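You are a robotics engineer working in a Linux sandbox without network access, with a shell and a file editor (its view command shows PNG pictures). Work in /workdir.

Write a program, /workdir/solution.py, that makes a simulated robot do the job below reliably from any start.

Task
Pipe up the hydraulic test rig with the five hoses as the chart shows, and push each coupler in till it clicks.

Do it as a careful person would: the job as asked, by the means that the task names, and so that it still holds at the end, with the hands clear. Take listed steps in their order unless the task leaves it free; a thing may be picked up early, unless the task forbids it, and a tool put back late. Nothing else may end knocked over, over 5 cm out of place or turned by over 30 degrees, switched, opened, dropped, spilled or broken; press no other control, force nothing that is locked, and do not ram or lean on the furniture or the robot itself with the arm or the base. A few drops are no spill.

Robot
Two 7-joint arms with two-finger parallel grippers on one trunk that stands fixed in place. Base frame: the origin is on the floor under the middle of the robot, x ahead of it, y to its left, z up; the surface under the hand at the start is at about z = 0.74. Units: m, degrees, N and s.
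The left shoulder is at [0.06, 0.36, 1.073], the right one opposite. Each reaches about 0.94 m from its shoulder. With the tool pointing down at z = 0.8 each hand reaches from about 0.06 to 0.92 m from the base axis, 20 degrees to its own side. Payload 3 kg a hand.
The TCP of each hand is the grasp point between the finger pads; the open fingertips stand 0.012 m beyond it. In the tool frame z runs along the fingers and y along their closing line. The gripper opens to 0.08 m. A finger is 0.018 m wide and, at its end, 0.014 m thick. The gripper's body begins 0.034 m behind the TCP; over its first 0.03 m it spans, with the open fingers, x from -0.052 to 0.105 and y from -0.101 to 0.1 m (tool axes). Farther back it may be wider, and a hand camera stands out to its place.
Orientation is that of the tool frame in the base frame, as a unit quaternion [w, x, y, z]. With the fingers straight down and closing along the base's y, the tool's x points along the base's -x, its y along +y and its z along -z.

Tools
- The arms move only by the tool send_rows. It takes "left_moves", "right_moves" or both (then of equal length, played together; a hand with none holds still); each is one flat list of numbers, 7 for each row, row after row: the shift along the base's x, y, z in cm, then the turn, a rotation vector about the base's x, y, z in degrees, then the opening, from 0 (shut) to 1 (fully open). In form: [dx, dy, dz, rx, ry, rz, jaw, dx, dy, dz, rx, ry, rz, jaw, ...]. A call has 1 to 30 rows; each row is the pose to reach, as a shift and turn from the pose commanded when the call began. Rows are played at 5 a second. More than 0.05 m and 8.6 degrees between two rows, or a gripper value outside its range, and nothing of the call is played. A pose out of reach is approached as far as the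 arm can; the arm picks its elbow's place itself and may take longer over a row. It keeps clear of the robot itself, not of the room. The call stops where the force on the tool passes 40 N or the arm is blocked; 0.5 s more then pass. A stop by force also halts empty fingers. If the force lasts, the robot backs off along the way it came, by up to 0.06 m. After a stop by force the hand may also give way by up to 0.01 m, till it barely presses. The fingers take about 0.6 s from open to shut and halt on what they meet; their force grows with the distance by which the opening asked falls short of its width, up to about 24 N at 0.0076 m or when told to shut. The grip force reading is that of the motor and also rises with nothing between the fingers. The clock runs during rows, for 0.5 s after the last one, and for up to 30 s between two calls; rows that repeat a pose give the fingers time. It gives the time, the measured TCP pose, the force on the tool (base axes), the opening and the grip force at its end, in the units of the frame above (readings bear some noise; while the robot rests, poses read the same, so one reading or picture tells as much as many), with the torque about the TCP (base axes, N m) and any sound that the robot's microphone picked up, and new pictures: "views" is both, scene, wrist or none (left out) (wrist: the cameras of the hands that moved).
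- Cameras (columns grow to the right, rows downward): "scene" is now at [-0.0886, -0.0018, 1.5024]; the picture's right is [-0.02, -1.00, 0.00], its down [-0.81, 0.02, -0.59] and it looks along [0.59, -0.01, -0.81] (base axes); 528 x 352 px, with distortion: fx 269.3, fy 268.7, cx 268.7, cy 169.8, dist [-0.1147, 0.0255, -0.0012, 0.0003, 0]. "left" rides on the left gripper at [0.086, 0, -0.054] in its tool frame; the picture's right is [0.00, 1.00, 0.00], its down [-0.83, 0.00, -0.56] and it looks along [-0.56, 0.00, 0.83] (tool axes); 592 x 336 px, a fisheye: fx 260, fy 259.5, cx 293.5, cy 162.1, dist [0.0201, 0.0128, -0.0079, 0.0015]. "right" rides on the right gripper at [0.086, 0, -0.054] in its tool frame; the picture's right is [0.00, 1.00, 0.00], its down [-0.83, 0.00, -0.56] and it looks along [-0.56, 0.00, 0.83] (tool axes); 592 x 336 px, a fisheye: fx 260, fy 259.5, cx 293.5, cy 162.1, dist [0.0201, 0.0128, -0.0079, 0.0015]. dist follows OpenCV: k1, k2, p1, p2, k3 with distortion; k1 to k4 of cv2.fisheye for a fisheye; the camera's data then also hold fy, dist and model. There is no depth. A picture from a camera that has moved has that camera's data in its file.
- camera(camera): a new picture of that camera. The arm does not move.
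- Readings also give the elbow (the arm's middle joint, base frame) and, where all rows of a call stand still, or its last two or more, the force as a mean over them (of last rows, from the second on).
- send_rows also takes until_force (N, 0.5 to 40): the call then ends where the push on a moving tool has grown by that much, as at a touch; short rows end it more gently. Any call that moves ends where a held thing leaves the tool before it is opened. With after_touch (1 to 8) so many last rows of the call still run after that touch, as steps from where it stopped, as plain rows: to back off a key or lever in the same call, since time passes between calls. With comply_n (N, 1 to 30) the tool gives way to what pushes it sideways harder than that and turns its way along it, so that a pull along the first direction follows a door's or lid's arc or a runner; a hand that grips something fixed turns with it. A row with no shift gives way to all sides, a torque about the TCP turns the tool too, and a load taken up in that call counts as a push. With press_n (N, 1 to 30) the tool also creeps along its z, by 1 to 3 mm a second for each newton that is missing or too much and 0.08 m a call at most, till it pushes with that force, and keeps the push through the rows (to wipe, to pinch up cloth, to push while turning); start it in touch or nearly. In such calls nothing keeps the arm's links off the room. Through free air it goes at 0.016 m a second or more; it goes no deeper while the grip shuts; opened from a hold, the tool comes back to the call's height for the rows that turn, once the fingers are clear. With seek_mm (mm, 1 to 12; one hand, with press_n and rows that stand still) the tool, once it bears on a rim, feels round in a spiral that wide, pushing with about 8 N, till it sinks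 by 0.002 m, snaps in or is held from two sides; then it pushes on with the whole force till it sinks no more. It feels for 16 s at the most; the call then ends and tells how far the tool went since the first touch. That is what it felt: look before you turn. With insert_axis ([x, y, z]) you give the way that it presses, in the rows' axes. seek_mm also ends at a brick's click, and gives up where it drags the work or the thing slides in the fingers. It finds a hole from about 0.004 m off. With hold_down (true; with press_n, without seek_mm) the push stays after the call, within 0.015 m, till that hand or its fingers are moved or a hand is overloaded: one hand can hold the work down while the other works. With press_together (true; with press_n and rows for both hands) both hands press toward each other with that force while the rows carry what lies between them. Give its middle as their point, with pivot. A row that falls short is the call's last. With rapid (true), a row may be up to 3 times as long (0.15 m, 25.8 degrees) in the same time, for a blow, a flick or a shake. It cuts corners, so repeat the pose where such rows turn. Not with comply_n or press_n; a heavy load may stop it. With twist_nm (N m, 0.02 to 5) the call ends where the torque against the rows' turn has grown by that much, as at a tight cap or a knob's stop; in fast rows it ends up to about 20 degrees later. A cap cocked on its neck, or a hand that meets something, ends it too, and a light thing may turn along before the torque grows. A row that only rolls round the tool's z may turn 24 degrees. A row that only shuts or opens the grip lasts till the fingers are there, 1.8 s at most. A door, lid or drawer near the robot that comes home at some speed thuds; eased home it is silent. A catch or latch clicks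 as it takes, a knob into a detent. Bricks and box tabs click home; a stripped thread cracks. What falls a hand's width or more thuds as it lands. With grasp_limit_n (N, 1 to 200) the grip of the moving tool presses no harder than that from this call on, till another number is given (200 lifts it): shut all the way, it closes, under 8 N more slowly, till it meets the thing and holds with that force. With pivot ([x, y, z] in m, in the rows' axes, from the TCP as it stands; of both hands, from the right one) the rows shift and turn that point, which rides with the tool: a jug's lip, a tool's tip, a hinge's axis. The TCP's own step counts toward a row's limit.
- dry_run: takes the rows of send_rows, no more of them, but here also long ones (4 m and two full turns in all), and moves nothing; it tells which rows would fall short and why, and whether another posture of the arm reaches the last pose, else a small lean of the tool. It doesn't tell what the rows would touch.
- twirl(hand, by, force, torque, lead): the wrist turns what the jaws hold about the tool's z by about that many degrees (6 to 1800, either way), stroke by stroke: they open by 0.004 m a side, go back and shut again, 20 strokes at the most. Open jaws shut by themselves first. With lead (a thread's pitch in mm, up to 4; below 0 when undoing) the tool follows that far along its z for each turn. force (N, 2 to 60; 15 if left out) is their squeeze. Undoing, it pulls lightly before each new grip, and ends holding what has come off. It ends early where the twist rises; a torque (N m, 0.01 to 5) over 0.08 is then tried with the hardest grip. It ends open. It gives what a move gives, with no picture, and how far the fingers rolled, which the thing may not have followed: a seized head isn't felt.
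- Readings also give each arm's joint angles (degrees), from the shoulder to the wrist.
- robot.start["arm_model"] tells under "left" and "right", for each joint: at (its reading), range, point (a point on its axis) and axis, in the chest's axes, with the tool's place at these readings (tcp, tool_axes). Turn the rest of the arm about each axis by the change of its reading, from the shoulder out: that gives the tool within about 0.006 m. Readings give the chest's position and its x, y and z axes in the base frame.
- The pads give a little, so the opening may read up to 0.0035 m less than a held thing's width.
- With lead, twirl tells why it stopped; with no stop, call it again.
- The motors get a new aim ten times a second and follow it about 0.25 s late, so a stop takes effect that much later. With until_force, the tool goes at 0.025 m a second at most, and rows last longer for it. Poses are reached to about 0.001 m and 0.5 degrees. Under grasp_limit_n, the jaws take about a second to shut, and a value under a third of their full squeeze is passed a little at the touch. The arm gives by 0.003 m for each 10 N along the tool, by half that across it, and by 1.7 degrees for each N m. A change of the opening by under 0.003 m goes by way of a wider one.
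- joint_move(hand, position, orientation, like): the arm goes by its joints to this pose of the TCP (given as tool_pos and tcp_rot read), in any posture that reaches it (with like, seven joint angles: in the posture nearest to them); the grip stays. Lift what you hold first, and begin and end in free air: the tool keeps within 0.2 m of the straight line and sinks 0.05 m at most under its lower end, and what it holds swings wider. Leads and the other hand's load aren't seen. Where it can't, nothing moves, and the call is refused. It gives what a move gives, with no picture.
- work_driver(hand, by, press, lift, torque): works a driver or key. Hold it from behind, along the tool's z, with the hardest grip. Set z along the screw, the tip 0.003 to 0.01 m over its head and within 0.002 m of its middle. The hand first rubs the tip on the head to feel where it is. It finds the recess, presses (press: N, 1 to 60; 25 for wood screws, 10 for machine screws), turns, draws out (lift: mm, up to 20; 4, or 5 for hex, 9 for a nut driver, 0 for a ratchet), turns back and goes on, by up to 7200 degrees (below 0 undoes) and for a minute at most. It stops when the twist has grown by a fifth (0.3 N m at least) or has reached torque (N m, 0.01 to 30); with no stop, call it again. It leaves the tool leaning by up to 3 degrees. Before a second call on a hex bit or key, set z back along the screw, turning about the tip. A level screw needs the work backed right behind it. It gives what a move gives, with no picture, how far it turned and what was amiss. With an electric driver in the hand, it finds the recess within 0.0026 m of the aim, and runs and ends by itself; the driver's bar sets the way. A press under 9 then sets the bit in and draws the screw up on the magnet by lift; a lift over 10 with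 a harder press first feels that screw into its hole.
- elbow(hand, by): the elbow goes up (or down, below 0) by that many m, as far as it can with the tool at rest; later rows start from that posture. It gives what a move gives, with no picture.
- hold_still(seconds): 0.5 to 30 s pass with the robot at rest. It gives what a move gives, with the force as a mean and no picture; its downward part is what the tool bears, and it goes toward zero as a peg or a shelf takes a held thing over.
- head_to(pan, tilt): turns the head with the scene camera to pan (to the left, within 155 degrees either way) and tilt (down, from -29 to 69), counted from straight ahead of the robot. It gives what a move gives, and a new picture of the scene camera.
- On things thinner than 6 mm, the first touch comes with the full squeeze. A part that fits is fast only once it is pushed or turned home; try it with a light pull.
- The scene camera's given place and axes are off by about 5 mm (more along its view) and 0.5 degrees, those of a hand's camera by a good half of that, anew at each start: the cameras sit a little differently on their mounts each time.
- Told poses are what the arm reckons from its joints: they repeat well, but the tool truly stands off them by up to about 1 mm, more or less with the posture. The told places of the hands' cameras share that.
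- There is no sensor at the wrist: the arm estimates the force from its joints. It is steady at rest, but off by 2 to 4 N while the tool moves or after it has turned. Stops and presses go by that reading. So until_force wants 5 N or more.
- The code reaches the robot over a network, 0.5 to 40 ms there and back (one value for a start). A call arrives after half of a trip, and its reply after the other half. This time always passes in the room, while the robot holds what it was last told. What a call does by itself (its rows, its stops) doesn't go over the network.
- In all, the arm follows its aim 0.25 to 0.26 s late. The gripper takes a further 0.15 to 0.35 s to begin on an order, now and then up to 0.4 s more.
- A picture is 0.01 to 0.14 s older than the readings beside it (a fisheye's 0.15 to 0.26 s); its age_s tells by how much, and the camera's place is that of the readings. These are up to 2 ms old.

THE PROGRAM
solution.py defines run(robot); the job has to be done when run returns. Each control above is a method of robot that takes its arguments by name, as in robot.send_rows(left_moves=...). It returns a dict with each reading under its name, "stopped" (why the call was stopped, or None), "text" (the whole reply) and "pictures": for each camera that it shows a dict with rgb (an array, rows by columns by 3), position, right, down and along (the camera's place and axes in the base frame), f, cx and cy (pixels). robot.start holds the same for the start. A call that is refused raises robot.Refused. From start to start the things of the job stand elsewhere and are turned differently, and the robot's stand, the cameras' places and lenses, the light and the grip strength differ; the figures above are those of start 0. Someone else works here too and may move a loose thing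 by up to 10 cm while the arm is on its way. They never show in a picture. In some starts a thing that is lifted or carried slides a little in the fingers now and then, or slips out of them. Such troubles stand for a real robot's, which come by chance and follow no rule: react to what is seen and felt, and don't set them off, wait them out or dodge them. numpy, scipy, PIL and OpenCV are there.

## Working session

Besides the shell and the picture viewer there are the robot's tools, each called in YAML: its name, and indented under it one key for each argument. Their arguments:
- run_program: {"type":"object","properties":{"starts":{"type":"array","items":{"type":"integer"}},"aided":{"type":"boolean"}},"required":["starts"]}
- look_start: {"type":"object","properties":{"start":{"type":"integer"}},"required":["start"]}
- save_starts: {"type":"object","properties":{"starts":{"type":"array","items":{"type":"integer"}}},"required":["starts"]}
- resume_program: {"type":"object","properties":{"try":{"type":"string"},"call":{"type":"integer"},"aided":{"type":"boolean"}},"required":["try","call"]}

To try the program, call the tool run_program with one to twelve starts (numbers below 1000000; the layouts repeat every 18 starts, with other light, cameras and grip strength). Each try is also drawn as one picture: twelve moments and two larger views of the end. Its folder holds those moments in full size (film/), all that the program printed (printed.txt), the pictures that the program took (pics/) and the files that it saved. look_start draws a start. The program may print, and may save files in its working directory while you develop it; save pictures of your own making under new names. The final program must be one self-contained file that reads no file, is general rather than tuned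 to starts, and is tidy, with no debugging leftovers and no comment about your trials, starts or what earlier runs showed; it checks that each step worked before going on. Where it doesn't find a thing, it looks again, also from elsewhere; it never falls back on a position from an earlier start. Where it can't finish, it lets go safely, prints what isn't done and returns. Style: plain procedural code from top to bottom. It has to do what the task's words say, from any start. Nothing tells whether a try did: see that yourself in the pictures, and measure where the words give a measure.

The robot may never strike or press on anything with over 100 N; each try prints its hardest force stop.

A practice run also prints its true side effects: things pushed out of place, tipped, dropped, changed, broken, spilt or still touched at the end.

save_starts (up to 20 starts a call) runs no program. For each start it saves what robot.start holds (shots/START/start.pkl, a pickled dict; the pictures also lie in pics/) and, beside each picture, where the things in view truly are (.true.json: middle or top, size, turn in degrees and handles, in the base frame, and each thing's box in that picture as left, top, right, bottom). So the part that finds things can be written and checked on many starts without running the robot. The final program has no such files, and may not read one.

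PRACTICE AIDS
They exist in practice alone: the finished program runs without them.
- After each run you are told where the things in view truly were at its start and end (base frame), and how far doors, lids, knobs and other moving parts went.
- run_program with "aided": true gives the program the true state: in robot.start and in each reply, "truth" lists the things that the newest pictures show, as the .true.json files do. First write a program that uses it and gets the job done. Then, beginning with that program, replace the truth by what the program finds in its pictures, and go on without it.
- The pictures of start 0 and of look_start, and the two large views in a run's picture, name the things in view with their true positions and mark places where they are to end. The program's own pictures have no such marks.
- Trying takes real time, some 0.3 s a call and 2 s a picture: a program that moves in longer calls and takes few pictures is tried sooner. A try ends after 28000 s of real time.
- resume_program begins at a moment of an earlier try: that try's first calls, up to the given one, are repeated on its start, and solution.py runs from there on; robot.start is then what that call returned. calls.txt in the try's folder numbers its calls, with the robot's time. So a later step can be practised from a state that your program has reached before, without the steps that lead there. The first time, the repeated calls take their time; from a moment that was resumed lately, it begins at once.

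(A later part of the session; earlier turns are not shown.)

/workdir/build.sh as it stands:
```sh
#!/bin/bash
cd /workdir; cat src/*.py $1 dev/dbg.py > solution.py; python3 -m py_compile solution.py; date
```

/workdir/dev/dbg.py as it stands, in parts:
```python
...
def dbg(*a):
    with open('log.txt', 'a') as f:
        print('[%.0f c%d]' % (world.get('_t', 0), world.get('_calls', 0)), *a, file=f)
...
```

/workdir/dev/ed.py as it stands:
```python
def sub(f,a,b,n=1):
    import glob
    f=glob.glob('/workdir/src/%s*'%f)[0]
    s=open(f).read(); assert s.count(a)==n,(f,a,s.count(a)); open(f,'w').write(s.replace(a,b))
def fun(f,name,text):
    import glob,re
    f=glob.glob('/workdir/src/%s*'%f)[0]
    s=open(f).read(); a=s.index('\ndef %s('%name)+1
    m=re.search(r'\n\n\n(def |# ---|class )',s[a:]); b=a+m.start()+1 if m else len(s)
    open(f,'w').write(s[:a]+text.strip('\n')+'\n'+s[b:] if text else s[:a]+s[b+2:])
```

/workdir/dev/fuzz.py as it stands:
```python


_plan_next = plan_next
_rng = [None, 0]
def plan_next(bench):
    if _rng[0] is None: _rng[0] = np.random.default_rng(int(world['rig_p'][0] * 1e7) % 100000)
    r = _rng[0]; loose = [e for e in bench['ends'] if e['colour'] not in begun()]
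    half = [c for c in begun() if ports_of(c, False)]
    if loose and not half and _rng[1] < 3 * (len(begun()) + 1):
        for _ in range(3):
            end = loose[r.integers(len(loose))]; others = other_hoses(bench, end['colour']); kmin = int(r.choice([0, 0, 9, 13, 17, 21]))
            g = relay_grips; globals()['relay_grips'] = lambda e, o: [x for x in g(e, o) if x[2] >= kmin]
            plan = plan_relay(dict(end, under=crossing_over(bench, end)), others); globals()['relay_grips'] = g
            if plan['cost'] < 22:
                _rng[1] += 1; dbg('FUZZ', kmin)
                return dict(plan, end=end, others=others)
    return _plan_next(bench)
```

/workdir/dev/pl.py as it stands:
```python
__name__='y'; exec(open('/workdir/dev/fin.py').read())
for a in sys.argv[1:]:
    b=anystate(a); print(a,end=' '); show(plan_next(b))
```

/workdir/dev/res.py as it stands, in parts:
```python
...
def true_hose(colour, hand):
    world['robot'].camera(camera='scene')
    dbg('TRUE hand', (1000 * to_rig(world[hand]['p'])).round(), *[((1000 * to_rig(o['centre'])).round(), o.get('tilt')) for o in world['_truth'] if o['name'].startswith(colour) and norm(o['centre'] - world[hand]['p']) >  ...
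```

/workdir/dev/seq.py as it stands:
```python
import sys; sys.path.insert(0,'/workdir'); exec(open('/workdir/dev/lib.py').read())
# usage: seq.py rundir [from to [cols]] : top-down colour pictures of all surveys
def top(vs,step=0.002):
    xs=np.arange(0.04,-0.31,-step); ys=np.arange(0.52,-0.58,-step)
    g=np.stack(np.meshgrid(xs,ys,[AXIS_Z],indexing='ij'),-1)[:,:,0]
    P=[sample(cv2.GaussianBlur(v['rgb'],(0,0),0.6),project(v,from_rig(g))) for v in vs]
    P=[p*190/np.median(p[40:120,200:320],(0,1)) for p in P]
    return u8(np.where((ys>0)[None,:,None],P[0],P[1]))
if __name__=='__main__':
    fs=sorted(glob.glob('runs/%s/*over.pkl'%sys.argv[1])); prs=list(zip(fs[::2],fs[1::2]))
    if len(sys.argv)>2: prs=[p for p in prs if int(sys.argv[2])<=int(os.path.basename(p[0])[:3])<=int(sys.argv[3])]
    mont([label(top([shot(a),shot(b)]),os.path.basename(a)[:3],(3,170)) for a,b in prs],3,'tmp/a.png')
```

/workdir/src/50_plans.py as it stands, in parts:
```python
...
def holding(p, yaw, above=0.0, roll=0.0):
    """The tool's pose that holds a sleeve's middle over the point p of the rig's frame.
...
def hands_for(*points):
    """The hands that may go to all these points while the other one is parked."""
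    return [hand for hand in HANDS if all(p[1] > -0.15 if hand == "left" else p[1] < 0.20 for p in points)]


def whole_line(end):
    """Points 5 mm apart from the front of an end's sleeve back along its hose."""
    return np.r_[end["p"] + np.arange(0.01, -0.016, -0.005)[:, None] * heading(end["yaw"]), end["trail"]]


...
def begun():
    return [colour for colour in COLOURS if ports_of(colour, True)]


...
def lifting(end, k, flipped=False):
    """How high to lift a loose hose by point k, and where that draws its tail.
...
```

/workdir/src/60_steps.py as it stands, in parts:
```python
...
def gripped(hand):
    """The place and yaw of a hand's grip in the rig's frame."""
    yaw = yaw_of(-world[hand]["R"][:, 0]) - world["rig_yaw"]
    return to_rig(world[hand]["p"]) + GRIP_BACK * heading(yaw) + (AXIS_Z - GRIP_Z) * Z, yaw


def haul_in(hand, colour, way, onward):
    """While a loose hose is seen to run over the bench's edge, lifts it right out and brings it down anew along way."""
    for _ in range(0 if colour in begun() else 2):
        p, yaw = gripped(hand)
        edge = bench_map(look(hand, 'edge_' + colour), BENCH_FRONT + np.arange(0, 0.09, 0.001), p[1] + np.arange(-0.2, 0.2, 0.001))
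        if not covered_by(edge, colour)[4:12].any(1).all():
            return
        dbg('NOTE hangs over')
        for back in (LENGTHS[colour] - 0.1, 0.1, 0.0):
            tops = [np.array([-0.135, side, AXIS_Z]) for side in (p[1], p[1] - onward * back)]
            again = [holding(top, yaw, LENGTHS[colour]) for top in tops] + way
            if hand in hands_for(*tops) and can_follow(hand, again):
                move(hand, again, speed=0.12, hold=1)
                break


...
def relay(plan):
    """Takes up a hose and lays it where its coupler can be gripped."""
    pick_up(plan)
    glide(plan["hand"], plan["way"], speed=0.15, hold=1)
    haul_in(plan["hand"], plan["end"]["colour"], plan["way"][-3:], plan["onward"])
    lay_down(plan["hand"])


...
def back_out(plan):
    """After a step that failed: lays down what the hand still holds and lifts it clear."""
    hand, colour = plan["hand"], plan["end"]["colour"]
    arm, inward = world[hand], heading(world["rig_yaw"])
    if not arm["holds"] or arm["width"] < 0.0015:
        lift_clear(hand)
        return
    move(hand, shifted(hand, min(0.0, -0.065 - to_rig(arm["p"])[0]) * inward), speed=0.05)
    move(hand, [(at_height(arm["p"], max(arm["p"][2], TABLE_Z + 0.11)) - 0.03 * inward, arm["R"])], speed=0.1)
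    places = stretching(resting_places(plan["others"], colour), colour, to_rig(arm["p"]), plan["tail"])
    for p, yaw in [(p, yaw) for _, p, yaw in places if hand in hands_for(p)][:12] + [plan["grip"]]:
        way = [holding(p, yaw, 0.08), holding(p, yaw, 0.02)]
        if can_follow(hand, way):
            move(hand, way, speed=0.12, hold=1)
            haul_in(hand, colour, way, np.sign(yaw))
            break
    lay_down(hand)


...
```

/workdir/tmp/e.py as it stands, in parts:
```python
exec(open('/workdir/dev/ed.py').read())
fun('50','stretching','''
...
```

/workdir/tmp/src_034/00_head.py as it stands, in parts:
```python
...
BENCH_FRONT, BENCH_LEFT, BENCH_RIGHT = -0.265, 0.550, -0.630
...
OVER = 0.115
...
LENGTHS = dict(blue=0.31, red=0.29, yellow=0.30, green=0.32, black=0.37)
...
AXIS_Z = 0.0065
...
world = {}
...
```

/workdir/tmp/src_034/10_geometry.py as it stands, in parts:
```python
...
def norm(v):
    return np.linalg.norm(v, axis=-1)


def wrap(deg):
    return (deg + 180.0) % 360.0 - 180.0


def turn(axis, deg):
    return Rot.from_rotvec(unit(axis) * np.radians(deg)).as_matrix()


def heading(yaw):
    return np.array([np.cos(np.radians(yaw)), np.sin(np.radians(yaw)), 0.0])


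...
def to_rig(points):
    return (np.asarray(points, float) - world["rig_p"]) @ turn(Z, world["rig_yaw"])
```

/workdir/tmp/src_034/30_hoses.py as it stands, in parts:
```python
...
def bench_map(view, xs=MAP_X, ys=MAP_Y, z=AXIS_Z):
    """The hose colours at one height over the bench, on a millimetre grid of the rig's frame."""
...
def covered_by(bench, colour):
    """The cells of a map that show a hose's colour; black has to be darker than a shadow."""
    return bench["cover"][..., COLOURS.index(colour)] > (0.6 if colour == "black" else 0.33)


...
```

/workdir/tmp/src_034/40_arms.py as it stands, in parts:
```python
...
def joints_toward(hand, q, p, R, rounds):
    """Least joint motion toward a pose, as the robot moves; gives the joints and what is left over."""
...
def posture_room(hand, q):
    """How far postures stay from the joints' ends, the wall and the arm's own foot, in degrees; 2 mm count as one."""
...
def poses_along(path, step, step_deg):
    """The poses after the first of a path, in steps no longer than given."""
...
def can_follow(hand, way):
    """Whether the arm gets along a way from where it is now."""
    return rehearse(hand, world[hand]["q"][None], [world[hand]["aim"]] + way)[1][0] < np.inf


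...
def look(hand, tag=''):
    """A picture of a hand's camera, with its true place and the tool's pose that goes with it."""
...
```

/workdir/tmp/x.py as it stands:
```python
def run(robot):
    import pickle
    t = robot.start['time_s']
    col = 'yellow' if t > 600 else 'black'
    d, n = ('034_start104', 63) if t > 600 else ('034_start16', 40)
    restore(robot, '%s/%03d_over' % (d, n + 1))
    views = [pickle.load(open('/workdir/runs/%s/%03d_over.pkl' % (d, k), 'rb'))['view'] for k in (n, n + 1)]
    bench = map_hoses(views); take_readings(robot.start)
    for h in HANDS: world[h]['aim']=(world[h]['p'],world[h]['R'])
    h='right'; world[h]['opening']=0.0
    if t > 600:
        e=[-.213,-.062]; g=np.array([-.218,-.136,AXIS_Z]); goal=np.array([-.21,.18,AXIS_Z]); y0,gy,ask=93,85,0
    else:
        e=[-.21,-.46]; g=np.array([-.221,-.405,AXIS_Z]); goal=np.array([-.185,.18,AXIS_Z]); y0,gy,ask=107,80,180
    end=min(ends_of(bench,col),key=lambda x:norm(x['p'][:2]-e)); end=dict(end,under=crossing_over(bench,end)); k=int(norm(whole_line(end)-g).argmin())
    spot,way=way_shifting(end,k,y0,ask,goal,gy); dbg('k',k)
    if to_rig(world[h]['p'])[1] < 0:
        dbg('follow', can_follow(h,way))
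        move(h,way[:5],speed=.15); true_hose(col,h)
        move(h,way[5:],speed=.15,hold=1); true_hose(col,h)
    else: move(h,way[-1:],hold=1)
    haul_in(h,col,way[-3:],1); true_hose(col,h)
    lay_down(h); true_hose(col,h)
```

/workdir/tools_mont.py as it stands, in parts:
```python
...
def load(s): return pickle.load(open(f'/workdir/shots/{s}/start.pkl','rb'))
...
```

```bash
cd /workdir && sed -n 1,60p dev/fin.py | cut -c1-200; python3 - <<'E'
import sys
__name__='y'; exec(open('/workdir/dev/fin.py').read())
import pickle
d=pickle.load(open('runs/041_start16/001_edge_black.pkl','rb')); world.update(d['world'])
h='right'; p,yaw=gripped(h); print(p,yaw, world['arm_model'][h]['range'])
q=world[h]['q'][None]; prev=world[h]['aim']
for pose in [holding(np.array([-.135,p[1],AXIS_Z]),yaw,.37),holding(np.array([-.135,p[1]-.27,AXIS_Z]),yaw,.37),holding(p,yaw,.08)]:
    for pp,R in poses_along([prev,pose],.08,15):
        q,l=joints_toward(h,q,pp,R,6); print(to_rig(pp).round(2),q.round(),l.round(3),posture_room(h,q).round())
    prev=pose
E
```

```text
import sys; sys.path.insert(0,'/workdir'); __name0=__name__; __name__='x'; exec(open('/workdir/dev/seq.py').read()); __name__=__name0
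# pictures of runs of the final file: fin.py rundir rigx rigy [from to]
def fview(run,name):
    d=json.load(open('/workdir/runs/%s/pics/%s.json'%(run,name))); d['rgb']=cv2.imread('/workdir/runs/%s/pics/%s.png'%(run,name))[...,::-1]
    return as_view(d)
def flook(run,name,width=0.0):
    hand=name.split('_')[1]; v=fview(run,name); tool=v['R']@CAMERA_R.T
    v.update(tool_R=tool,tool_p=v['p']-tool@CAMERA_P,width=width)
    if (run,hand) not in world: world[run,hand]=find_mount(fview(run,'000_'+hand),0.08)
    return v if world[run,hand] is None else remounted(v,world[run,hand])
def fnames(run): return sorted(os.path.basename(f)[:-4] for f in glob.glob('/workdir/runs/%s/pics/*.png'%run) if not os.path.basename(f).startswith('000'))
def fsetup(run):
    n=fnames(run); p,yaw,_=find_rig(fview(run,'000_scene')); p,yaw,_=find_rig(flook(run,n[0],.08),np.r_[p[:2],yaw]); world.update(rig_p=p,rig_yaw=yaw)
    vs=[flook(run,k,.08) for k in n[1:5]]; fit_ports(vs); fit_ports(vs)
    calls=[int(l.split()[0]) for l in open('/workdir/runs/%s/calls.txt'%run) if 'camera' in l]
    return [(a,b,c) for a,b,c in zip(n,n[1:],calls[1:]) if a.endswith('left') and b.endswith('right') and int(b[:3])==int(a[:3])+1]
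def fstate(run,call,like=None):
    n=int(run.split('start')[1]); like=like or [f for f in sorted(glob.glob('/workdir/runs/0[23][0-5]_start*/007_over.pkl')) if int(f.split('start')[1].split('/')[0])%18==n%18][-1]
    shot(like); world['tried']=[]
    a,b,c=[p for p in fsetup(run) if p[2]==call][0]; vs=[flook(run,a),flook(run,b)]; world['plugged']=set(); bench=map_hoses(vs)
    world['plugged']={p for c in COLOURS for p in world['chart'][c] if sits_in_port(bench,vs,c,p) and PORT_NAMES[p] not in os.environ.get('NOT','').split()}
    return map_hoses(vs)
def show(p):
    if p['cost']==np.inf: print('NONE'); return
    print(p['step'].__name__,p['hand'],p['end']['colour'],'end',(1000*p['end']['p'][:2]).round(),'grip',(1000*p['grip'][0][:2]).round(),round(p['grip'][1]),p.get('port'),'cost',round(p['cost'],1))
    if os.environ.get('W'): print('   ',*['(%d,%d,%d|%d)'%(*1000*to_rig(a),yaw_of(-R[:,0])-world['rig_yaw']) for a,R in p['way']])
def anystate(a):
    r,s,n=a.split('/'); run='%03d_start%s'%(int(r),s)
    return fstate(run,int(n[1:])) if n[0]=='c' else state(run,int(n))
if __name__=='__main__':
    run=sys.argv[1]; prs=fsetup(run)
    if len(sys.argv)>2: prs=[p for p in prs if int(sys.argv[2])<=p[2]<=int(sys.argv[3])]
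    mont([label(top([flook(run,a),flook(run,b)]),'c%d %s'%(c,a[:3]),(3,170)) for a,b,c in prs],3,'tmp/a.png')
[-0.18480584  0.12494068  0.02158762] -89.59931475404076 [[-164.0, 164.0], [-99.0, 99.0], [-164.0, 164.0], [6.0, 174.0], [-164.0, 164.0], [-33.0, 179.0], [-209.0, 119.0]]
[-0.18  0.13  0.1 ] [[  37.   32.   21.  110.  -18.   49. -201.]] [0.] [8.]
[-0.17  0.13  0.17] [[  35.   26.   23.  108.  -16.   57. -203.]] [0.] [6.]
[-0.16  0.13  0.24] [[  34.   21.   24.  104.  -14.   66. -206.]] [0.] [3.]
[-0.15  0.13  0.31] [[  34.   18.   25.   98.  -12.   75. -208.]] [0.] [1.]
[-0.14  0.13  0.38] [[  34.   17.   25.   88.  -12.   85. -210.]] [0.] [-1.]
[-0.14  0.06  0.38] [[  29.    6.   24.  102.   -9.   80. -216.]] [0.] [-7.]
[-0.14 -0.01  0.38] [[  25.   -4.   22.  114.   -6.   77. -222.]] [0.] [-13.]
[-0.14 -0.07  0.38] [[  22.  -13.   18.  123.   -4.   75. -230.]] [0.] [-21.]
[-0.14 -0.14  0.38] [[  20.  -20.   14.  131.   -4.   74. -237.]] [0.] [-28.]
[-0.14 -0.09  0.33] [[  21.  -13.   18.  132.   -3.   67. -230.]] [0.] [-21.]
[-0.15 -0.03  0.27] [[  23.   -4.   22.  130.   -4.   61. -223.]] [0.] [-14.]
[-0.16  0.02  0.22] [[  25.    7.   25.  126.   -8.   56. -215.]] [0.] [-6.]
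[-0.17  0.08  0.16] [[  29.   19.   26.  120.  -13.   52. -208.]] [0.] [1.]
[-0.18  0.13  0.11] [[  34.   31.   25.  111.  -17.   50. -202.]] [0.] [7.]
```

```bash
cd /workdir && python3 - <<'E'
exec(open('dev/ed.py').read())
sub('60','for back in (LENGTHS[colour] - 0.1, 0.1, 0.0):','for back, swivel in itertools.product((LENGTHS[colour] - 0.1, 0.1, 0.0), (0, 40, -40)):')
sub('60','again = [holding(top, yaw, LENGTHS[colour])','again = [holding(top, yaw + swivel, LENGTHS[colour])')
E
./build.sh "dev/res.py tmp/x.py"
```

```text
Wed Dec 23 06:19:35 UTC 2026
```

resume_program:
  try: "034_start16"
  call: 224
  aided: true

```text
start 16: the program ran to its end; ended at 427 s after 11 calls; force stops 0; side effects: black hose a on the floor; picture: runs/043_start16/film.png
truly, at the start (base frame, m): blue hose middle [0.334, 0.054, 0.744]; blue hose coupler middle [0.345, 0.203, 0.746], turned 49.0 degrees; blue hose coupler middle [0.324, -0.096, 0.746], turned 53.0 degrees; red hose middle [0.484, 0.236, 0.744]; red hose coupler middle [0.487, 0.376, 0.746], turned 42.0 degrees; red hose coupler middle [0.48, 0.096, 0.746], turned 55.0 degrees; yellow hose middle [0.487, -0.199, 0.744]; yellow hose coupler middle [0.482, -0.054, 0.746], turned 63.0 degrees; yellow hose coupler middle [0.493, -0.343, 0.746], turned 53.0 degrees; green hose middle [0.438, 0.162, 0.744]; green hose coupler middle [0.412, 0.315, 0.746], turned 58.0 degrees; green hose coupler middle [0.464, 0.009, 0.746], turned 95.0 degrees; black hose middle [0.431, -0.215, 0.744]; black hose coupler middle [0.405, -0.037, 0.746], turned 70.0 degrees; black hose coupler middle [0.456, -0.393, 0.746], turned 104.0 degrees
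truly, at the end (base frame, m): blue hose middle [0.482, 0.172, 0.784]; blue hose coupler middle [0.551, 0.08, 0.79], turned 70.0 degrees; blue hose coupler middle [0.55, 0.245, 0.79], turned -134.0 degrees; red hose middle [0.482, 0.102, 0.778]; red hose coupler middle [0.551, 0.043, 0.79], turned 90.0 degrees; red hose coupler middle [0.55, 0.175, 0.79], turned -82.0 degrees; yellow hose middle [0.487, -0.198, 0.744]; yellow hose coupler middle [0.482, -0.053, 0.746], turned 90.0 degrees; yellow hose coupler middle [0.493, -0.343, 0.746], turned 86.0 degrees; green hose middle [0.438, 0.162, 0.744]; green hose coupler middle [0.412, 0.315, 0.746], turned 54.0 degrees; green hose coupler middle [0.464, 0.009, 0.746], turned 97.0 degrees; black hose middle [0.161, 0.161, 0.102]; black hose coupler middle [0.277, 0.141, 0.035], turned -133.0 degrees; black hose coupler middle [0.15, 0.118, 0.06], turned -78.0 degrees
```

```bash
cd /workdir && grep -h "TRUE\|heard\|NOTE\|follow\| k " runs/043*/log.txt | cut -c1-200; cat dev/reg.py | head -40
```

```text
[383 c216] k 13
[411 c218] NOTE hangs over
[423 c222] NOTE hangs over
[423 c223] TRUE hand [-185.  130.   29.] (array([-259.,   92.,  -40.]), None) (array([-301.,   79., -192.]), 5) (array([-184.,  177.,    9.]), 70)
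[427 c226]    . send_ r [-184.6, 130.2, 144.5] F [-1.2, -1.1, 0.6] w 0.0252 0.2 q 36 27 23 111 -14 53 -204  heard: thud, thud
[427 c227] TRUE hand [-185.  130.  144.] (array([-399.,  151., -627.]), None) (array([-284.,  136., -692.]), 57) (array([-408.,  113., -680.]), 49)
import sys; sys.path.insert(0,'/workdir')
src=sys.argv[1]
exec(open('/workdir/dev/lib.py').read().replace('/workdir/src/','/workdir/%s/'%src))
for a in '30/68/7 30/68/15 30/68/28 30/68/41 30/68/53 30/66/27 30/66/51 30/74/33 30/80/39 30/80/7'.split():
    r,s,n=a.split('/'); b=state('%03d_start%s'%(int(r),s),int(n)); p=plan_next(b)
    print(a,p['step'].__name__,p['hand'],p['end']['colour'],p['grip'][0].round(4),round(p['grip'][1]),p.get('port'),to_rig(p['way'][-1][0]).round(4),round(p['cost'],3))
for f in files(30,'*held*')[::25]:
    v=shot(f); p,R,m=fit_held(v,f.split('_')[-1][:-4],0.006); print(p.round(5),R[:,0].round(4),round(m,3))
for k in (0,5):
    st=pk('shots/%d/start.pkl'%k); print(find_mount(as_view(st['pictures']['left']),st['left_grip_width']).round(6))
```

```bash
cd /workdir && cp tmp/x.py tmp/x_haul.py && cat >> tmp/x.py <<'E'
_move = move
def move(hand, path=(), **kw):
    if len(path) < 5: return _move(hand, path, **kw)
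    P = poses_along([world[hand]['aim']]+list(path), .024, 8)
    for k in range(0,len(P),4):
        r=_move(hand,P[k:k+4],speed=.121); true_hose('black',hand); dbg('TRUE yaw', gripped(hand)[1])
    return r
E
./build.sh "dev/res.py tmp/x.py"
```

```text
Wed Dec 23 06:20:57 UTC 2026
```

resume_program:
  try: "034_start16"
  call: 224
  aided: true

```text
start 16: the program ran to its end; ended at 432 s after 32 calls; force stops 0; side effects: none; picture: runs/044_start16/film.png
truly, at the start (base frame, m): blue hose middle [0.334, 0.054, 0.744]; blue hose coupler middle [0.345, 0.203, 0.746], turned 49.0 degrees; blue hose coupler middle [0.324, -0.096, 0.746], turned 53.0 degrees; red hose middle [0.484, 0.236, 0.744]; red hose coupler middle [0.487, 0.376, 0.746], turned 42.0 degrees; red hose coupler middle [0.48, 0.096, 0.746], turned 55.0 degrees; yellow hose middle [0.487, -0.199, 0.744]; yellow hose coupler middle [0.482, -0.054, 0.746], turned 63.0 degrees; yellow hose coupler middle [0.493, -0.343, 0.746], turned 53.0 degrees; green hose middle [0.438, 0.162, 0.744]; green hose coupler middle [0.412, 0.315, 0.746], turned 58.0 degrees; green hose coupler middle [0.464, 0.009, 0.746], turned 95.0 degrees; black hose middle [0.431, -0.215, 0.744]; black hose coupler middle [0.405, -0.037, 0.746], turned 70.0 degrees; black hose coupler middle [0.456, -0.393, 0.746], turned 104.0 degrees
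truly, at the end (base frame, m): blue hose middle [0.482, 0.172, 0.784]; blue hose coupler middle [0.551, 0.08, 0.79], turned 70.0 degrees; blue hose coupler middle [0.55, 0.245, 0.79], turned -134.0 degrees; red hose middle [0.482, 0.102, 0.778]; red hose coupler middle [0.551, 0.043, 0.79], turned 90.0 degrees; red hose coupler middle [0.55, 0.175, 0.79], turned -82.0 degrees; yellow hose middle [0.501, -0.2, 0.744]; yellow hose coupler middle [0.494, -0.058, 0.746], turned 153.0 degrees; yellow hose coupler middle [0.493, -0.344, 0.746], turned 29.0 degrees; green hose middle [0.441, 0.164, 0.744]; green hose coupler middle [0.412, 0.316, 0.746], turned 36.0 degrees; green hose coupler middle [0.482, 0.017, 0.746], turned 146.0 degrees; black hose middle [0.383, 0.02, 0.747]; black hose coupler middle [0.487, -0.1, 0.747], turned -31.0 degrees; black hose coupler middle [0.374, 0.187, 0.748], turned 80.0 degrees
```

```bash
cd /workdir && grep -h "TRUE\|heard\|NOTE\|follow\| k " runs/044*/log.txt | cut -c1-200 | sed 's/array//g; s/  */ /g' | paste - - | cut -c1-220
```

```text
[383 c216] k 13	[411 c218] NOTE hangs over
[412 c220] TRUE hand [-171. 129. 124.] (([-237., 100., 24.]), None) (([-292., 97., -138.]), 10) (([-157., 174., 103.]), 66)	[412 c220] TRUE yaw -100.03628389854798
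[414 c222] TRUE hand [-156. 130. 219.] (([-217., 102., 111.]), None) (([-283., 93., -53.]), 13) (([-133., 171., 199.]), 68)	[414 c222] TRUE yaw -111.03080817857341
[415 c224] TRUE hand [-142. 129. 314.] (([-161., 99., 195.]), None) (([-163., 98., 20.]), 11) (([-111., 165., 296.]), 70)	[415 c224] TRUE yaw -121.72782409567226
[416 c226] TRUE hand [-131. 106. 383.] (([-161., 88., 262.]), None) (([-178., 91., 86.]), 8) (([-96., 137., 364.]), 69)	[416 c226] TRUE yaw -129.68042277370927
[418 c228] TRUE hand [-132. 17. 384.] (([-159., 14., 262.]), None) (([-169., 43., 89.]), 16) (([-96., 48., 365.]), 69)	[418 c228] TRUE yaw -129.674853529804
[419 c230] TRUE hand [-132. -74. 385.] (([-158., -69., 263.]), None) (([-167., -28., 93.]), 21) (([-97., -42., 365.]), 69)	[419 c230] TRUE yaw -129.66544139729916
[421 c232] TRUE hand [-134. -125. 368.] (([-154., -170., 247.]), None) (([-160., -217., 76.]), 10) (([-100., -93., 349.]), 70)	[421 c232] TRUE yaw -127.55503323869722
[422 c234] TRUE hand [-148. -59. 300.] (([-129., -48., 184.]), None) (([-87., -6., 21.]), 11) (([-119., -21., 282.]), 70)	[422 c234] TRUE yaw -117.61489956846849
[423 c236] TRUE hand [-160. 8. 233.] (([-199., -38., 129.]), None) (([-141., -75., 9.]), 70) (([-139., 50., 213.]), 66)	[423 c236] TRUE yaw -108.30077629847027
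[425 c238] TRUE hand [-173. 74. 166.] (([-162., 0., 70.]), None) (([ -73., -104., 6.]), 90) (([-158., 119., 148.]), 70)	[425 c238] TRUE yaw -98.72066683941215
[426 c240] TRUE hand [-185. 140. 100.] (([-164., 31., 37.]), None) (([ -73., -104., 7.]), 90) (([-177., 188., 83.]), 71)	[426 c240] TRUE yaw -89.25214624172439
[428 c242] TRUE hand [-185. 130. 29.] (([-175., 14., 7.]), None) (([ -73., -106., 7.]), 90) (([-181., 177., 10.]), 70)	[428 c242] TRUE yaw -89.5794660989691
[428 c244] TRUE hand [-185. 130. 29.] (([-175., 14., 7.]), None) (([ -73., -106., 7.]), 90) (([-181., 177., 10.]), 71)	[432 c248] TRUE hand [-184. 129. 144.] (([-176., 14., 7.]), None) (([ -73., -106., 7.]), 90) (([-185.
```

```bash
cd /workdir && python3 - <<'E'
exec(open('dev/ed.py').read())
fun('60','haul_in','''def haul_in(plan, way, onward):
    """While a loose hose is seen to run over the bench's edge, lifts it out and lays it along way, nearer the rig."""
    hand, colour = plan["hand"], plan["end"]["colour"]
    hanging = LENGTHS[colour] - norm(plan["grip"][0] - plan["end"]["p"])
    for _ in range(0 if colour in begun() else 3):
        p, yaw = gripped(hand)
        edge = bench_map(look(hand, 'edge_' + colour), BENCH_FRONT + np.arange(0, 0.09, 0.001), p[1] + np.arange(-0.2, 0.2, 0.001))
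        if not covered_by(edge, colour)[4:12].any(1).all():
            return
        dbg('NOTE hangs over')
        way = [(tcp - (p[0] + 0.16) * heading(world["rig_yaw"]), tool) for tcp, tool in way]
        for back, swivel in itertools.product((hanging - 0.15, 0.0), (0, 25, -25, 50, -50)):
            top, behind = [np.array([-0.13, p[1] - onward * part, AXIS_Z]) for part in (0.0, back)]
            again = [holding(top, yaw + swivel, hanging), holding(top, yaw + swivel, hanging - 0.06),
                     holding(behind, yaw + swivel, hanging - 0.06)] + [(tcp, turn(Z, swivel) @ R) for tcp, R in way]
            if hand in hands_for(behind) and can_follow(hand, again):
                move(hand, again, speed=0.1, hold=1)
                way = again[3:]
                break
''')
sub('60','haul_in(plan["hand"], plan["end"]["colour"], plan["way"][-3:], plan["onward"])','haul_in(plan, plan["way"][-3:], plan["onward"])')
sub('60','haul_in(hand, colour, way, np.sign(yaw))','haul_in(plan, way, np.sign(yaw))')
E
sed -i 's/haul_in(h,col,way\[-3:\],1)/haul_in(dict(hand=h,end=end,grip=(g,y0)),way[-3:],1)/' tmp/x_haul.py; cp tmp/x_haul.py tmp/x.py; ./build.sh "dev/res.py tmp/x.py"
```

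```text
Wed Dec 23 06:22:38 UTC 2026
```

resume_program:
  try: "034_start16"
  call: 224
  aided: true

```text
start 16: the program ran to its end; ended at 427 s after 11 calls; force stops 0; side effects: none; picture: runs/045_start16/film.png
truly, at the start (base frame, m): blue hose middle [0.334, 0.054, 0.744]; blue hose coupler middle [0.345, 0.203, 0.746], turned 49.0 degrees; blue hose coupler middle [0.324, -0.096, 0.746], turned 53.0 degrees; red hose middle [0.484, 0.236, 0.744]; red hose coupler middle [0.487, 0.376, 0.746], turned 42.0 degrees; red hose coupler middle [0.48, 0.096, 0.746], turned 55.0 degrees; yellow hose middle [0.487, -0.199, 0.744]; yellow hose coupler middle [0.482, -0.054, 0.746], turned 63.0 degrees; yellow hose coupler middle [0.493, -0.343, 0.746], turned 53.0 degrees; green hose middle [0.438, 0.162, 0.744]; green hose coupler middle [0.412, 0.315, 0.746], turned 58.0 degrees; green hose coupler middle [0.464, 0.009, 0.746], turned 95.0 degrees; black hose middle [0.431, -0.215, 0.744]; black hose coupler middle [0.405, -0.037, 0.746], turned 70.0 degrees; black hose coupler middle [0.456, -0.393, 0.746], turned 104.0 degrees
truly, at the end (base frame, m): blue hose middle [0.482, 0.172, 0.784]; blue hose coupler middle [0.551, 0.08, 0.79], turned 74.0 degrees; blue hose coupler middle [0.55, 0.245, 0.79], turned -134.0 degrees; red hose middle [0.482, 0.102, 0.778]; red hose coupler middle [0.551, 0.043, 0.79], turned 90.0 degrees; red hose coupler middle [0.55, 0.175, 0.79], turned -82.0 degrees; yellow hose middle [0.487, -0.198, 0.744]; yellow hose coupler middle [0.482, -0.053, 0.746], turned 90.0 degrees; yellow hose coupler middle [0.493, -0.343, 0.746], turned 86.0 degrees; green hose middle [0.45, 0.158, 0.744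]; green hose coupler middle [0.412, 0.308, 0.746], turned 95.0 degrees; green hose coupler middle [0.468, 0.003, 0.746], turned 105.0 degrees; black hose middle [0.299, 0.13, 0.736]; black hose coupler middle [0.324, 0.051, 0.748], turned 65.0 degrees; black hose coupler middle [0.415, 0.112, 0.746], turned 35.0 degrees
```

resume_program:
  try: "034_start104"
  call: 369
  aided: true

```text
start 104: the program ran to its end; ended at 788 s after 15 calls; force stops 0; side effects: yellow hose is still touched; picture: runs/046_start104/film.png
truly, at the start (base frame, m): blue hose middle [0.428, 0.192, 0.744]; blue hose coupler middle [0.407, 0.341, 0.746], turned 118.0 degrees; blue hose coupler middle [0.434, 0.041, 0.746], turned 108.0 degrees; red hose middle [0.548, 0.157, 0.744]; red hose coupler middle [0.586, 0.29, 0.746], turned 10.0 degrees; red hose coupler middle [0.526, 0.016, 0.746], turned 92.0 degrees; yellow hose middle [0.465, -0.254, 0.744]; yellow hose coupler middle [0.471, -0.109, 0.746], turned 38.0 degrees; yellow hose coupler middle [0.46, -0.399, 0.746], turned 25.0 degrees; green hose middle [0.404, -0.003, 0.744]; green hose coupler middle [0.36, 0.144, 0.746], turned 95.0 degrees; green hose coupler middle [0.424, -0.157, 0.746], turned 81.0 degrees; black hose middle [0.484, -0.425, 0.744]; black hose coupler middle [0.448, -0.249, 0.746], turned 95.0 degrees; black hose coupler middle [0.512, -0.603, 0.746], turned 106.0 degrees; hose chart middle [0.861, -0.13, 0.873], turned -89.0 degrees
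truly, at the end (base frame, m): blue hose middle [0.482, 0.105, 0.777]; blue hose coupler middle [0.551, 0.03, 0.79], turned -85.0 degrees; blue hose coupler middle [0.551, 0.195, 0.79], turned 131.0 degrees; red hose middle [0.484, 0.069, 0.782]; red hose coupler middle [0.55, 0.125, 0.789], turned 86.0 degrees; red hose coupler middle [0.551, -0.007, 0.79], turned 12.0 degrees; yellow hose middle [0.362, 0.029, 0.846]; yellow hose coupler middle [0.394, 0.106, 0.83], turned -141.0 degrees; yellow hose coupler middle [0.378, -0.021, 0.755], turned -76.0 degrees; green hose middle [0.387, -0.003, 0.744]; green hose coupler middle [0.397, 0.143, 0.746], turned -162.0 degrees; green hose coupler middle [0.448, -0.141, 0.747], turned -45.0 degrees; black hose middle [0.482, -0.243, 0.781]; black hose coupler middle [0.55, -0.118, 0.791], turned -18.0 degrees; black hose coupler middle [0.55, -0.37, 0.79], turned -92.0 degrees
```

```bash
cd /workdir && grep -h "TRUE\|heard\|NOTE\|follow\| k " runs/04[56]*/log.txt | cut -c1-200 | sed 's/array//g; s/  */ /g' 
```

```text
[383 c216] k 13
[411 c218] NOTE hangs over
[422 c223] TRUE hand [-160. 130. 29.] (([-252., 102., 11.]), None) (([-233., 54., 9.]), 101) (([-140., 173., 9.]), 70)
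[427 c227] TRUE hand [-160. 129. 145.] (([-260., 125., -4.]), None) (([-235., 45., 8.]), 100) (([-144., 106., 6.]), 90)
[738 c362] k 17
[760 c364] NOTE hangs over
[768 c367] NOTE hangs over
[776 c370] NOTE hangs over
[784 c373] TRUE hand [-159. 100. 29.] (([-204., 71., 23.]), None) (([-184., 175., 8.]), 77) (([-192., 21., 5.]), 90)
[788 c377] TRUE hand [-159. 100. 143.] (([-199., 73., 105.]), None) (([-167., 151., 89.]), 20) (([-183., 23., 14.]), 48)
```

```bash
cd /workdir && python3 - <<'E'
exec(open('dev/ed.py').read())
fun('60','haul_in','''def hangs_over(hand, colour):
    """Whether the hand's camera sees the held hose run over the bench's edge."""
    xs, ys = BENCH_FRONT + np.arange(0, 0.09, 0.001), gripped(hand)[0][1] + np.arange(-0.2, 0.2, 0.001)
    return covered_by(bench_map(look(hand, 'edge_' + colour), xs, ys), colour)[4:12].any(1).all()


def haul_in(plan, onward):
    """While a loose hose hangs over the edge, lifts it out, stills it on the bench and stretches it out nearer the rig."""
    hand, colour = plan["hand"], plan["end"]["colour"]
    behind = norm(plan["grip"][0] - plan["end"]["p"])
    hanging = LENGTHS[colour] - behind
    for _ in range(2):
        if colour in begun() or not hangs_over(hand, colour):
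            return
        dbg('NOTE hangs over')
        p, yaw = gripped(hand)
        top, span = np.array([-0.13, p[1], AXIS_Z]), (hanging - 0.07) * onward * Y
        for swivel, back in itertools.product((0, 20, -20, 40, -40), (1.0, 0.5, 0.0)):
            tail, spot = top - back * span, top + (1 - back) * span - 0.03 * X
            way = [holding(place, yaw + swivel, hanging - down)
                   for place, down in ((top, 0.0), (top, 0.07), (tail, 0.01), (tail, 0.07))]
            way += way_down(spot, yaw + swivel, behind, onward)
            if hand in hands_for(tail, spot) and can_follow(hand, way):
                move(hand, way, speed=0.1, hold=1)
                break
''')
sub('60','haul_in(plan, plan["way"][-3:], plan["onward"])','haul_in(plan, plan["onward"])')
sub('60','haul_in(plan, way, np.sign(yaw))','haul_in(plan, np.sign(yaw))')
fun('50','way_shifting','''def way_down(spot, yaw, behind, onward):
    """Lays down a hose that is held so far behind its end. That end touches first, or it would curl round the fingers."""
    beyond = 0.7 * max(0.0, behind - 0.04) * onward * Y
    return [holding(spot + beyond, yaw, max(0.08, behind + 0.03)), holding(spot, yaw, 0.05), holding(spot, yaw, 0.015)]


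def way_shifting(end, k, yaw, askew, goal, goal_yaw):
    """The spot and the way for a grip on point k of a loose hose that bring its end to goal.

    The hand turns before it travels, with the hose hanging well in from the bench's edge.
    """
    p, behind, onward = whole_line(end)[k], 0.005 * (k - 2), np.sign(goal_yaw)
    spot = goal - behind * onward * Y
    spot_yaw = (goal_yaw if behind < 0.05 else 90 * onward) + 180 * round(askew / 180)
    high, way = lifting(end, k, abs(wrap(spot_yaw - yaw)) > 90)[0], [holding(p, yaw, OVER)]
    for turned in np.linspace(yaw, yaw + wrap(spot_yaw - yaw), 4):
        depth = max(0.15 - 0.08 * heading(turned - askew)[0], 0.18 - 0.45 * high)
        way.append(holding(np.array([-depth, p[1], AXIS_Z]), turned, high))
    return spot, way + way_down(spot, spot_yaw, behind, onward)
''')
E
sed -i 's/,way\[-3:\],1)/,1)/' tmp/x_haul.py; cp tmp/x_haul.py tmp/x.py; ./build.sh "dev/res.py tmp/x.py"
```

```text
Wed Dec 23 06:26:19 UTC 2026
```

resume_program:
  try: "034_start16"
  call: 224
  aided: true

```text
start 16: the program ran to its end; ended at 442 s after 14 calls; force stops 0; side effects: none; picture: runs/047_start16/film.png
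truly, at the start (base frame, m): blue hose middle [0.334, 0.054, 0.744]; blue hose coupler middle [0.345, 0.203, 0.746], turned 49.0 degrees; blue hose coupler middle [0.324, -0.096, 0.746], turned 53.0 degrees; red hose middle [0.484, 0.236, 0.744]; red hose coupler middle [0.487, 0.376, 0.746], turned 42.0 degrees; red hose coupler middle [0.48, 0.096, 0.746], turned 55.0 degrees; yellow hose middle [0.487, -0.199, 0.744]; yellow hose coupler middle [0.482, -0.054, 0.746], turned 63.0 degrees; yellow hose coupler middle [0.493, -0.343, 0.746], turned 53.0 degrees; green hose middle [0.438, 0.162, 0.744]; green hose coupler middle [0.412, 0.315, 0.746], turned 58.0 degrees; green hose coupler middle [0.464, 0.009, 0.746], turned 95.0 degrees; black hose middle [0.431, -0.215, 0.744]; black hose coupler middle [0.405, -0.037, 0.746], turned 70.0 degrees; black hose coupler middle [0.456, -0.393, 0.746], turned 104.0 degrees
truly, at the end (base frame, m): blue hose middle [0.482, 0.172, 0.784]; blue hose coupler middle [0.551, 0.08, 0.79], turned 72.0 degrees; blue hose coupler middle [0.55, 0.245, 0.79], turned -131.0 degrees; red hose middle [0.482, 0.102, 0.778]; red hose coupler middle [0.551, 0.043, 0.79], turned 90.0 degrees; red hose coupler middle [0.55, 0.175, 0.79], turned -83.0 degrees; yellow hose middle [0.488, -0.199, 0.746]; yellow hose coupler middle [0.483, -0.054, 0.748], turned -108.0 degrees; yellow hose coupler middle [0.493, -0.343, 0.746], turned 41.0 degrees; green hose middle [0.435, 0.161, 0.744]; green hose coupler middle [0.412, 0.315, 0.746], turned 64.0 degrees; green hose coupler middle [0.464, 0.009, 0.746], turned 71.0 degrees; black hose middle [0.376, 0.037, 0.747]; black hose coupler middle [0.465, -0.08, 0.747], turned 73.0 degrees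; black hose coupler middle [0.436, 0.17, 0.751], turned 112.0 degrees
```

resume_program:
  try: "034_start104"
  call: 369
  aided: true

```text
start 104: the program ran to its end; ended at 775 s after 11 calls; force stops 0; side effects: none; picture: runs/048_start104/film.png
truly, at the start (base frame, m): blue hose middle [0.428, 0.192, 0.744]; blue hose coupler middle [0.407, 0.341, 0.746], turned 118.0 degrees; blue hose coupler middle [0.434, 0.041, 0.746], turned 108.0 degrees; red hose middle [0.548, 0.157, 0.744]; red hose coupler middle [0.586, 0.29, 0.746], turned 10.0 degrees; red hose coupler middle [0.526, 0.016, 0.746], turned 92.0 degrees; yellow hose middle [0.465, -0.254, 0.744]; yellow hose coupler middle [0.471, -0.109, 0.746], turned 38.0 degrees; yellow hose coupler middle [0.46, -0.399, 0.746], turned 25.0 degrees; green hose middle [0.404, -0.003, 0.744]; green hose coupler middle [0.36, 0.144, 0.746], turned 95.0 degrees; green hose coupler middle [0.424, -0.157, 0.746], turned 81.0 degrees; black hose middle [0.484, -0.425, 0.744]; black hose coupler middle [0.448, -0.249, 0.746], turned 95.0 degrees; black hose coupler middle [0.512, -0.603, 0.746], turned 106.0 degrees; hose chart middle [0.861, -0.13, 0.873], turned -89.0 degrees
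truly, at the end (base frame, m): blue hose middle [0.482, 0.105, 0.777]; blue hose coupler middle [0.551, 0.03, 0.79], turned -86.0 degrees; blue hose coupler middle [0.551, 0.195, 0.79], turned 131.0 degrees; red hose middle [0.484, 0.069, 0.782]; red hose coupler middle [0.55, 0.125, 0.789], turned 86.0 degrees; red hose coupler middle [0.551, -0.007, 0.79], turned 12.0 degrees; yellow hose middle [0.382, -0.001, 0.749]; yellow hose coupler middle [0.408, 0.137, 0.747], turned -108.0 degrees; yellow hose coupler middle [0.415, -0.136, 0.746], turned -157.0 degrees; green hose middle [0.409, 0.001, 0.744]; green hose coupler middle [0.396, 0.153, 0.746], turned -133.0 degrees; green hose coupler middle [0.453, -0.147, 0.747], turned -66.0 degrees; black hose middle [0.482, -0.243, 0.781]; black hose coupler middle [0.55, -0.118, 0.791], turned -18.0 degrees; black hose coupler middle [0.55, -0.37, 0.79], turned -92.0 degrees
```

```bash
cd /workdir && grep -h "TRUE\|heard\|NOTE\|follow\| k " runs/04[78]*/log.txt | cut -c1-200 | sed 's/array//g; s/  */ /g' 
```

```text
[383 c216] k 13
[411 c218] NOTE hangs over
[424 c222] NOTE hangs over
[437 c226] TRUE hand [-157. 129. 29.] (([-182., 23., 7.]), None) (([-95., -86., 7.]), 90) (([-121., 159., 10.]), 70)
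[442 c230] TRUE hand [-156. 128. 144.] (([-183., 31., 7.]), None) (([-95., -86., 7.]), 90) (([-123., 164., 11.]), 92)
[738 c362] k 17
[760 c364] NOTE hangs over
[771 c369] TRUE hand [-159. 101. 29.] (([-173., 41., 8.]), None) (([-153., 180., 7.]), 82) (([-147., -87., 5.]), 90)
[775 c373] TRUE hand [-159. 100. 144.] (([-179., 43., 8.]), None) (([-153., 181., 6.]), 90) (([-146., -92., 5.]), 90)
```

```bash
cd /workdir && python3 - <<'E'
exec(open('dev/ed.py').read())
sub('60','''    for _ in range(2):
        if colour in begun() or''','''    for _ in range(3):
        if colour in begun() or''')
sub('60','"""While a loose hose hangs over the edge, lifts it out, stills it on the bench and stretches it out nearer the rig."""','"""While a loose hose hangs over the edge, lifts it out, stills it on the bench and lays it nearer the rig."""')
sub('50','"""Lays down a hose that is held so far behind its end. That end touches first, or it would curl round the fingers."""','"""Lays down a hose that is held so far behind its end; backward, or that end would curl round the fingers."""')
E
./build.sh dev/fuzz.py; time python3 dev/pl.py 30/68/41 31/104/c283 34/16/40 34/104/63
```

```text
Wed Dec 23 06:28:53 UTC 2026
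30/68/41 relay left blue end [-175.   45.] grip [-157.  173.] 36 None cost 12.9
31/104/c283 rake right black end [-83. -38.] grip [ -95. -234.] 0 None cost 9.9
34/16/40 rake right yellow end [-79. -60.] grip [-58. -80.] 0 None cost 7.0
34/104/63 connect right yellow end [-213.  -62.] grip [-213.  -62.] 81 7 cost 4.1
real	0m37.068s
user	0m36.977s
sys	0m0.324s
```

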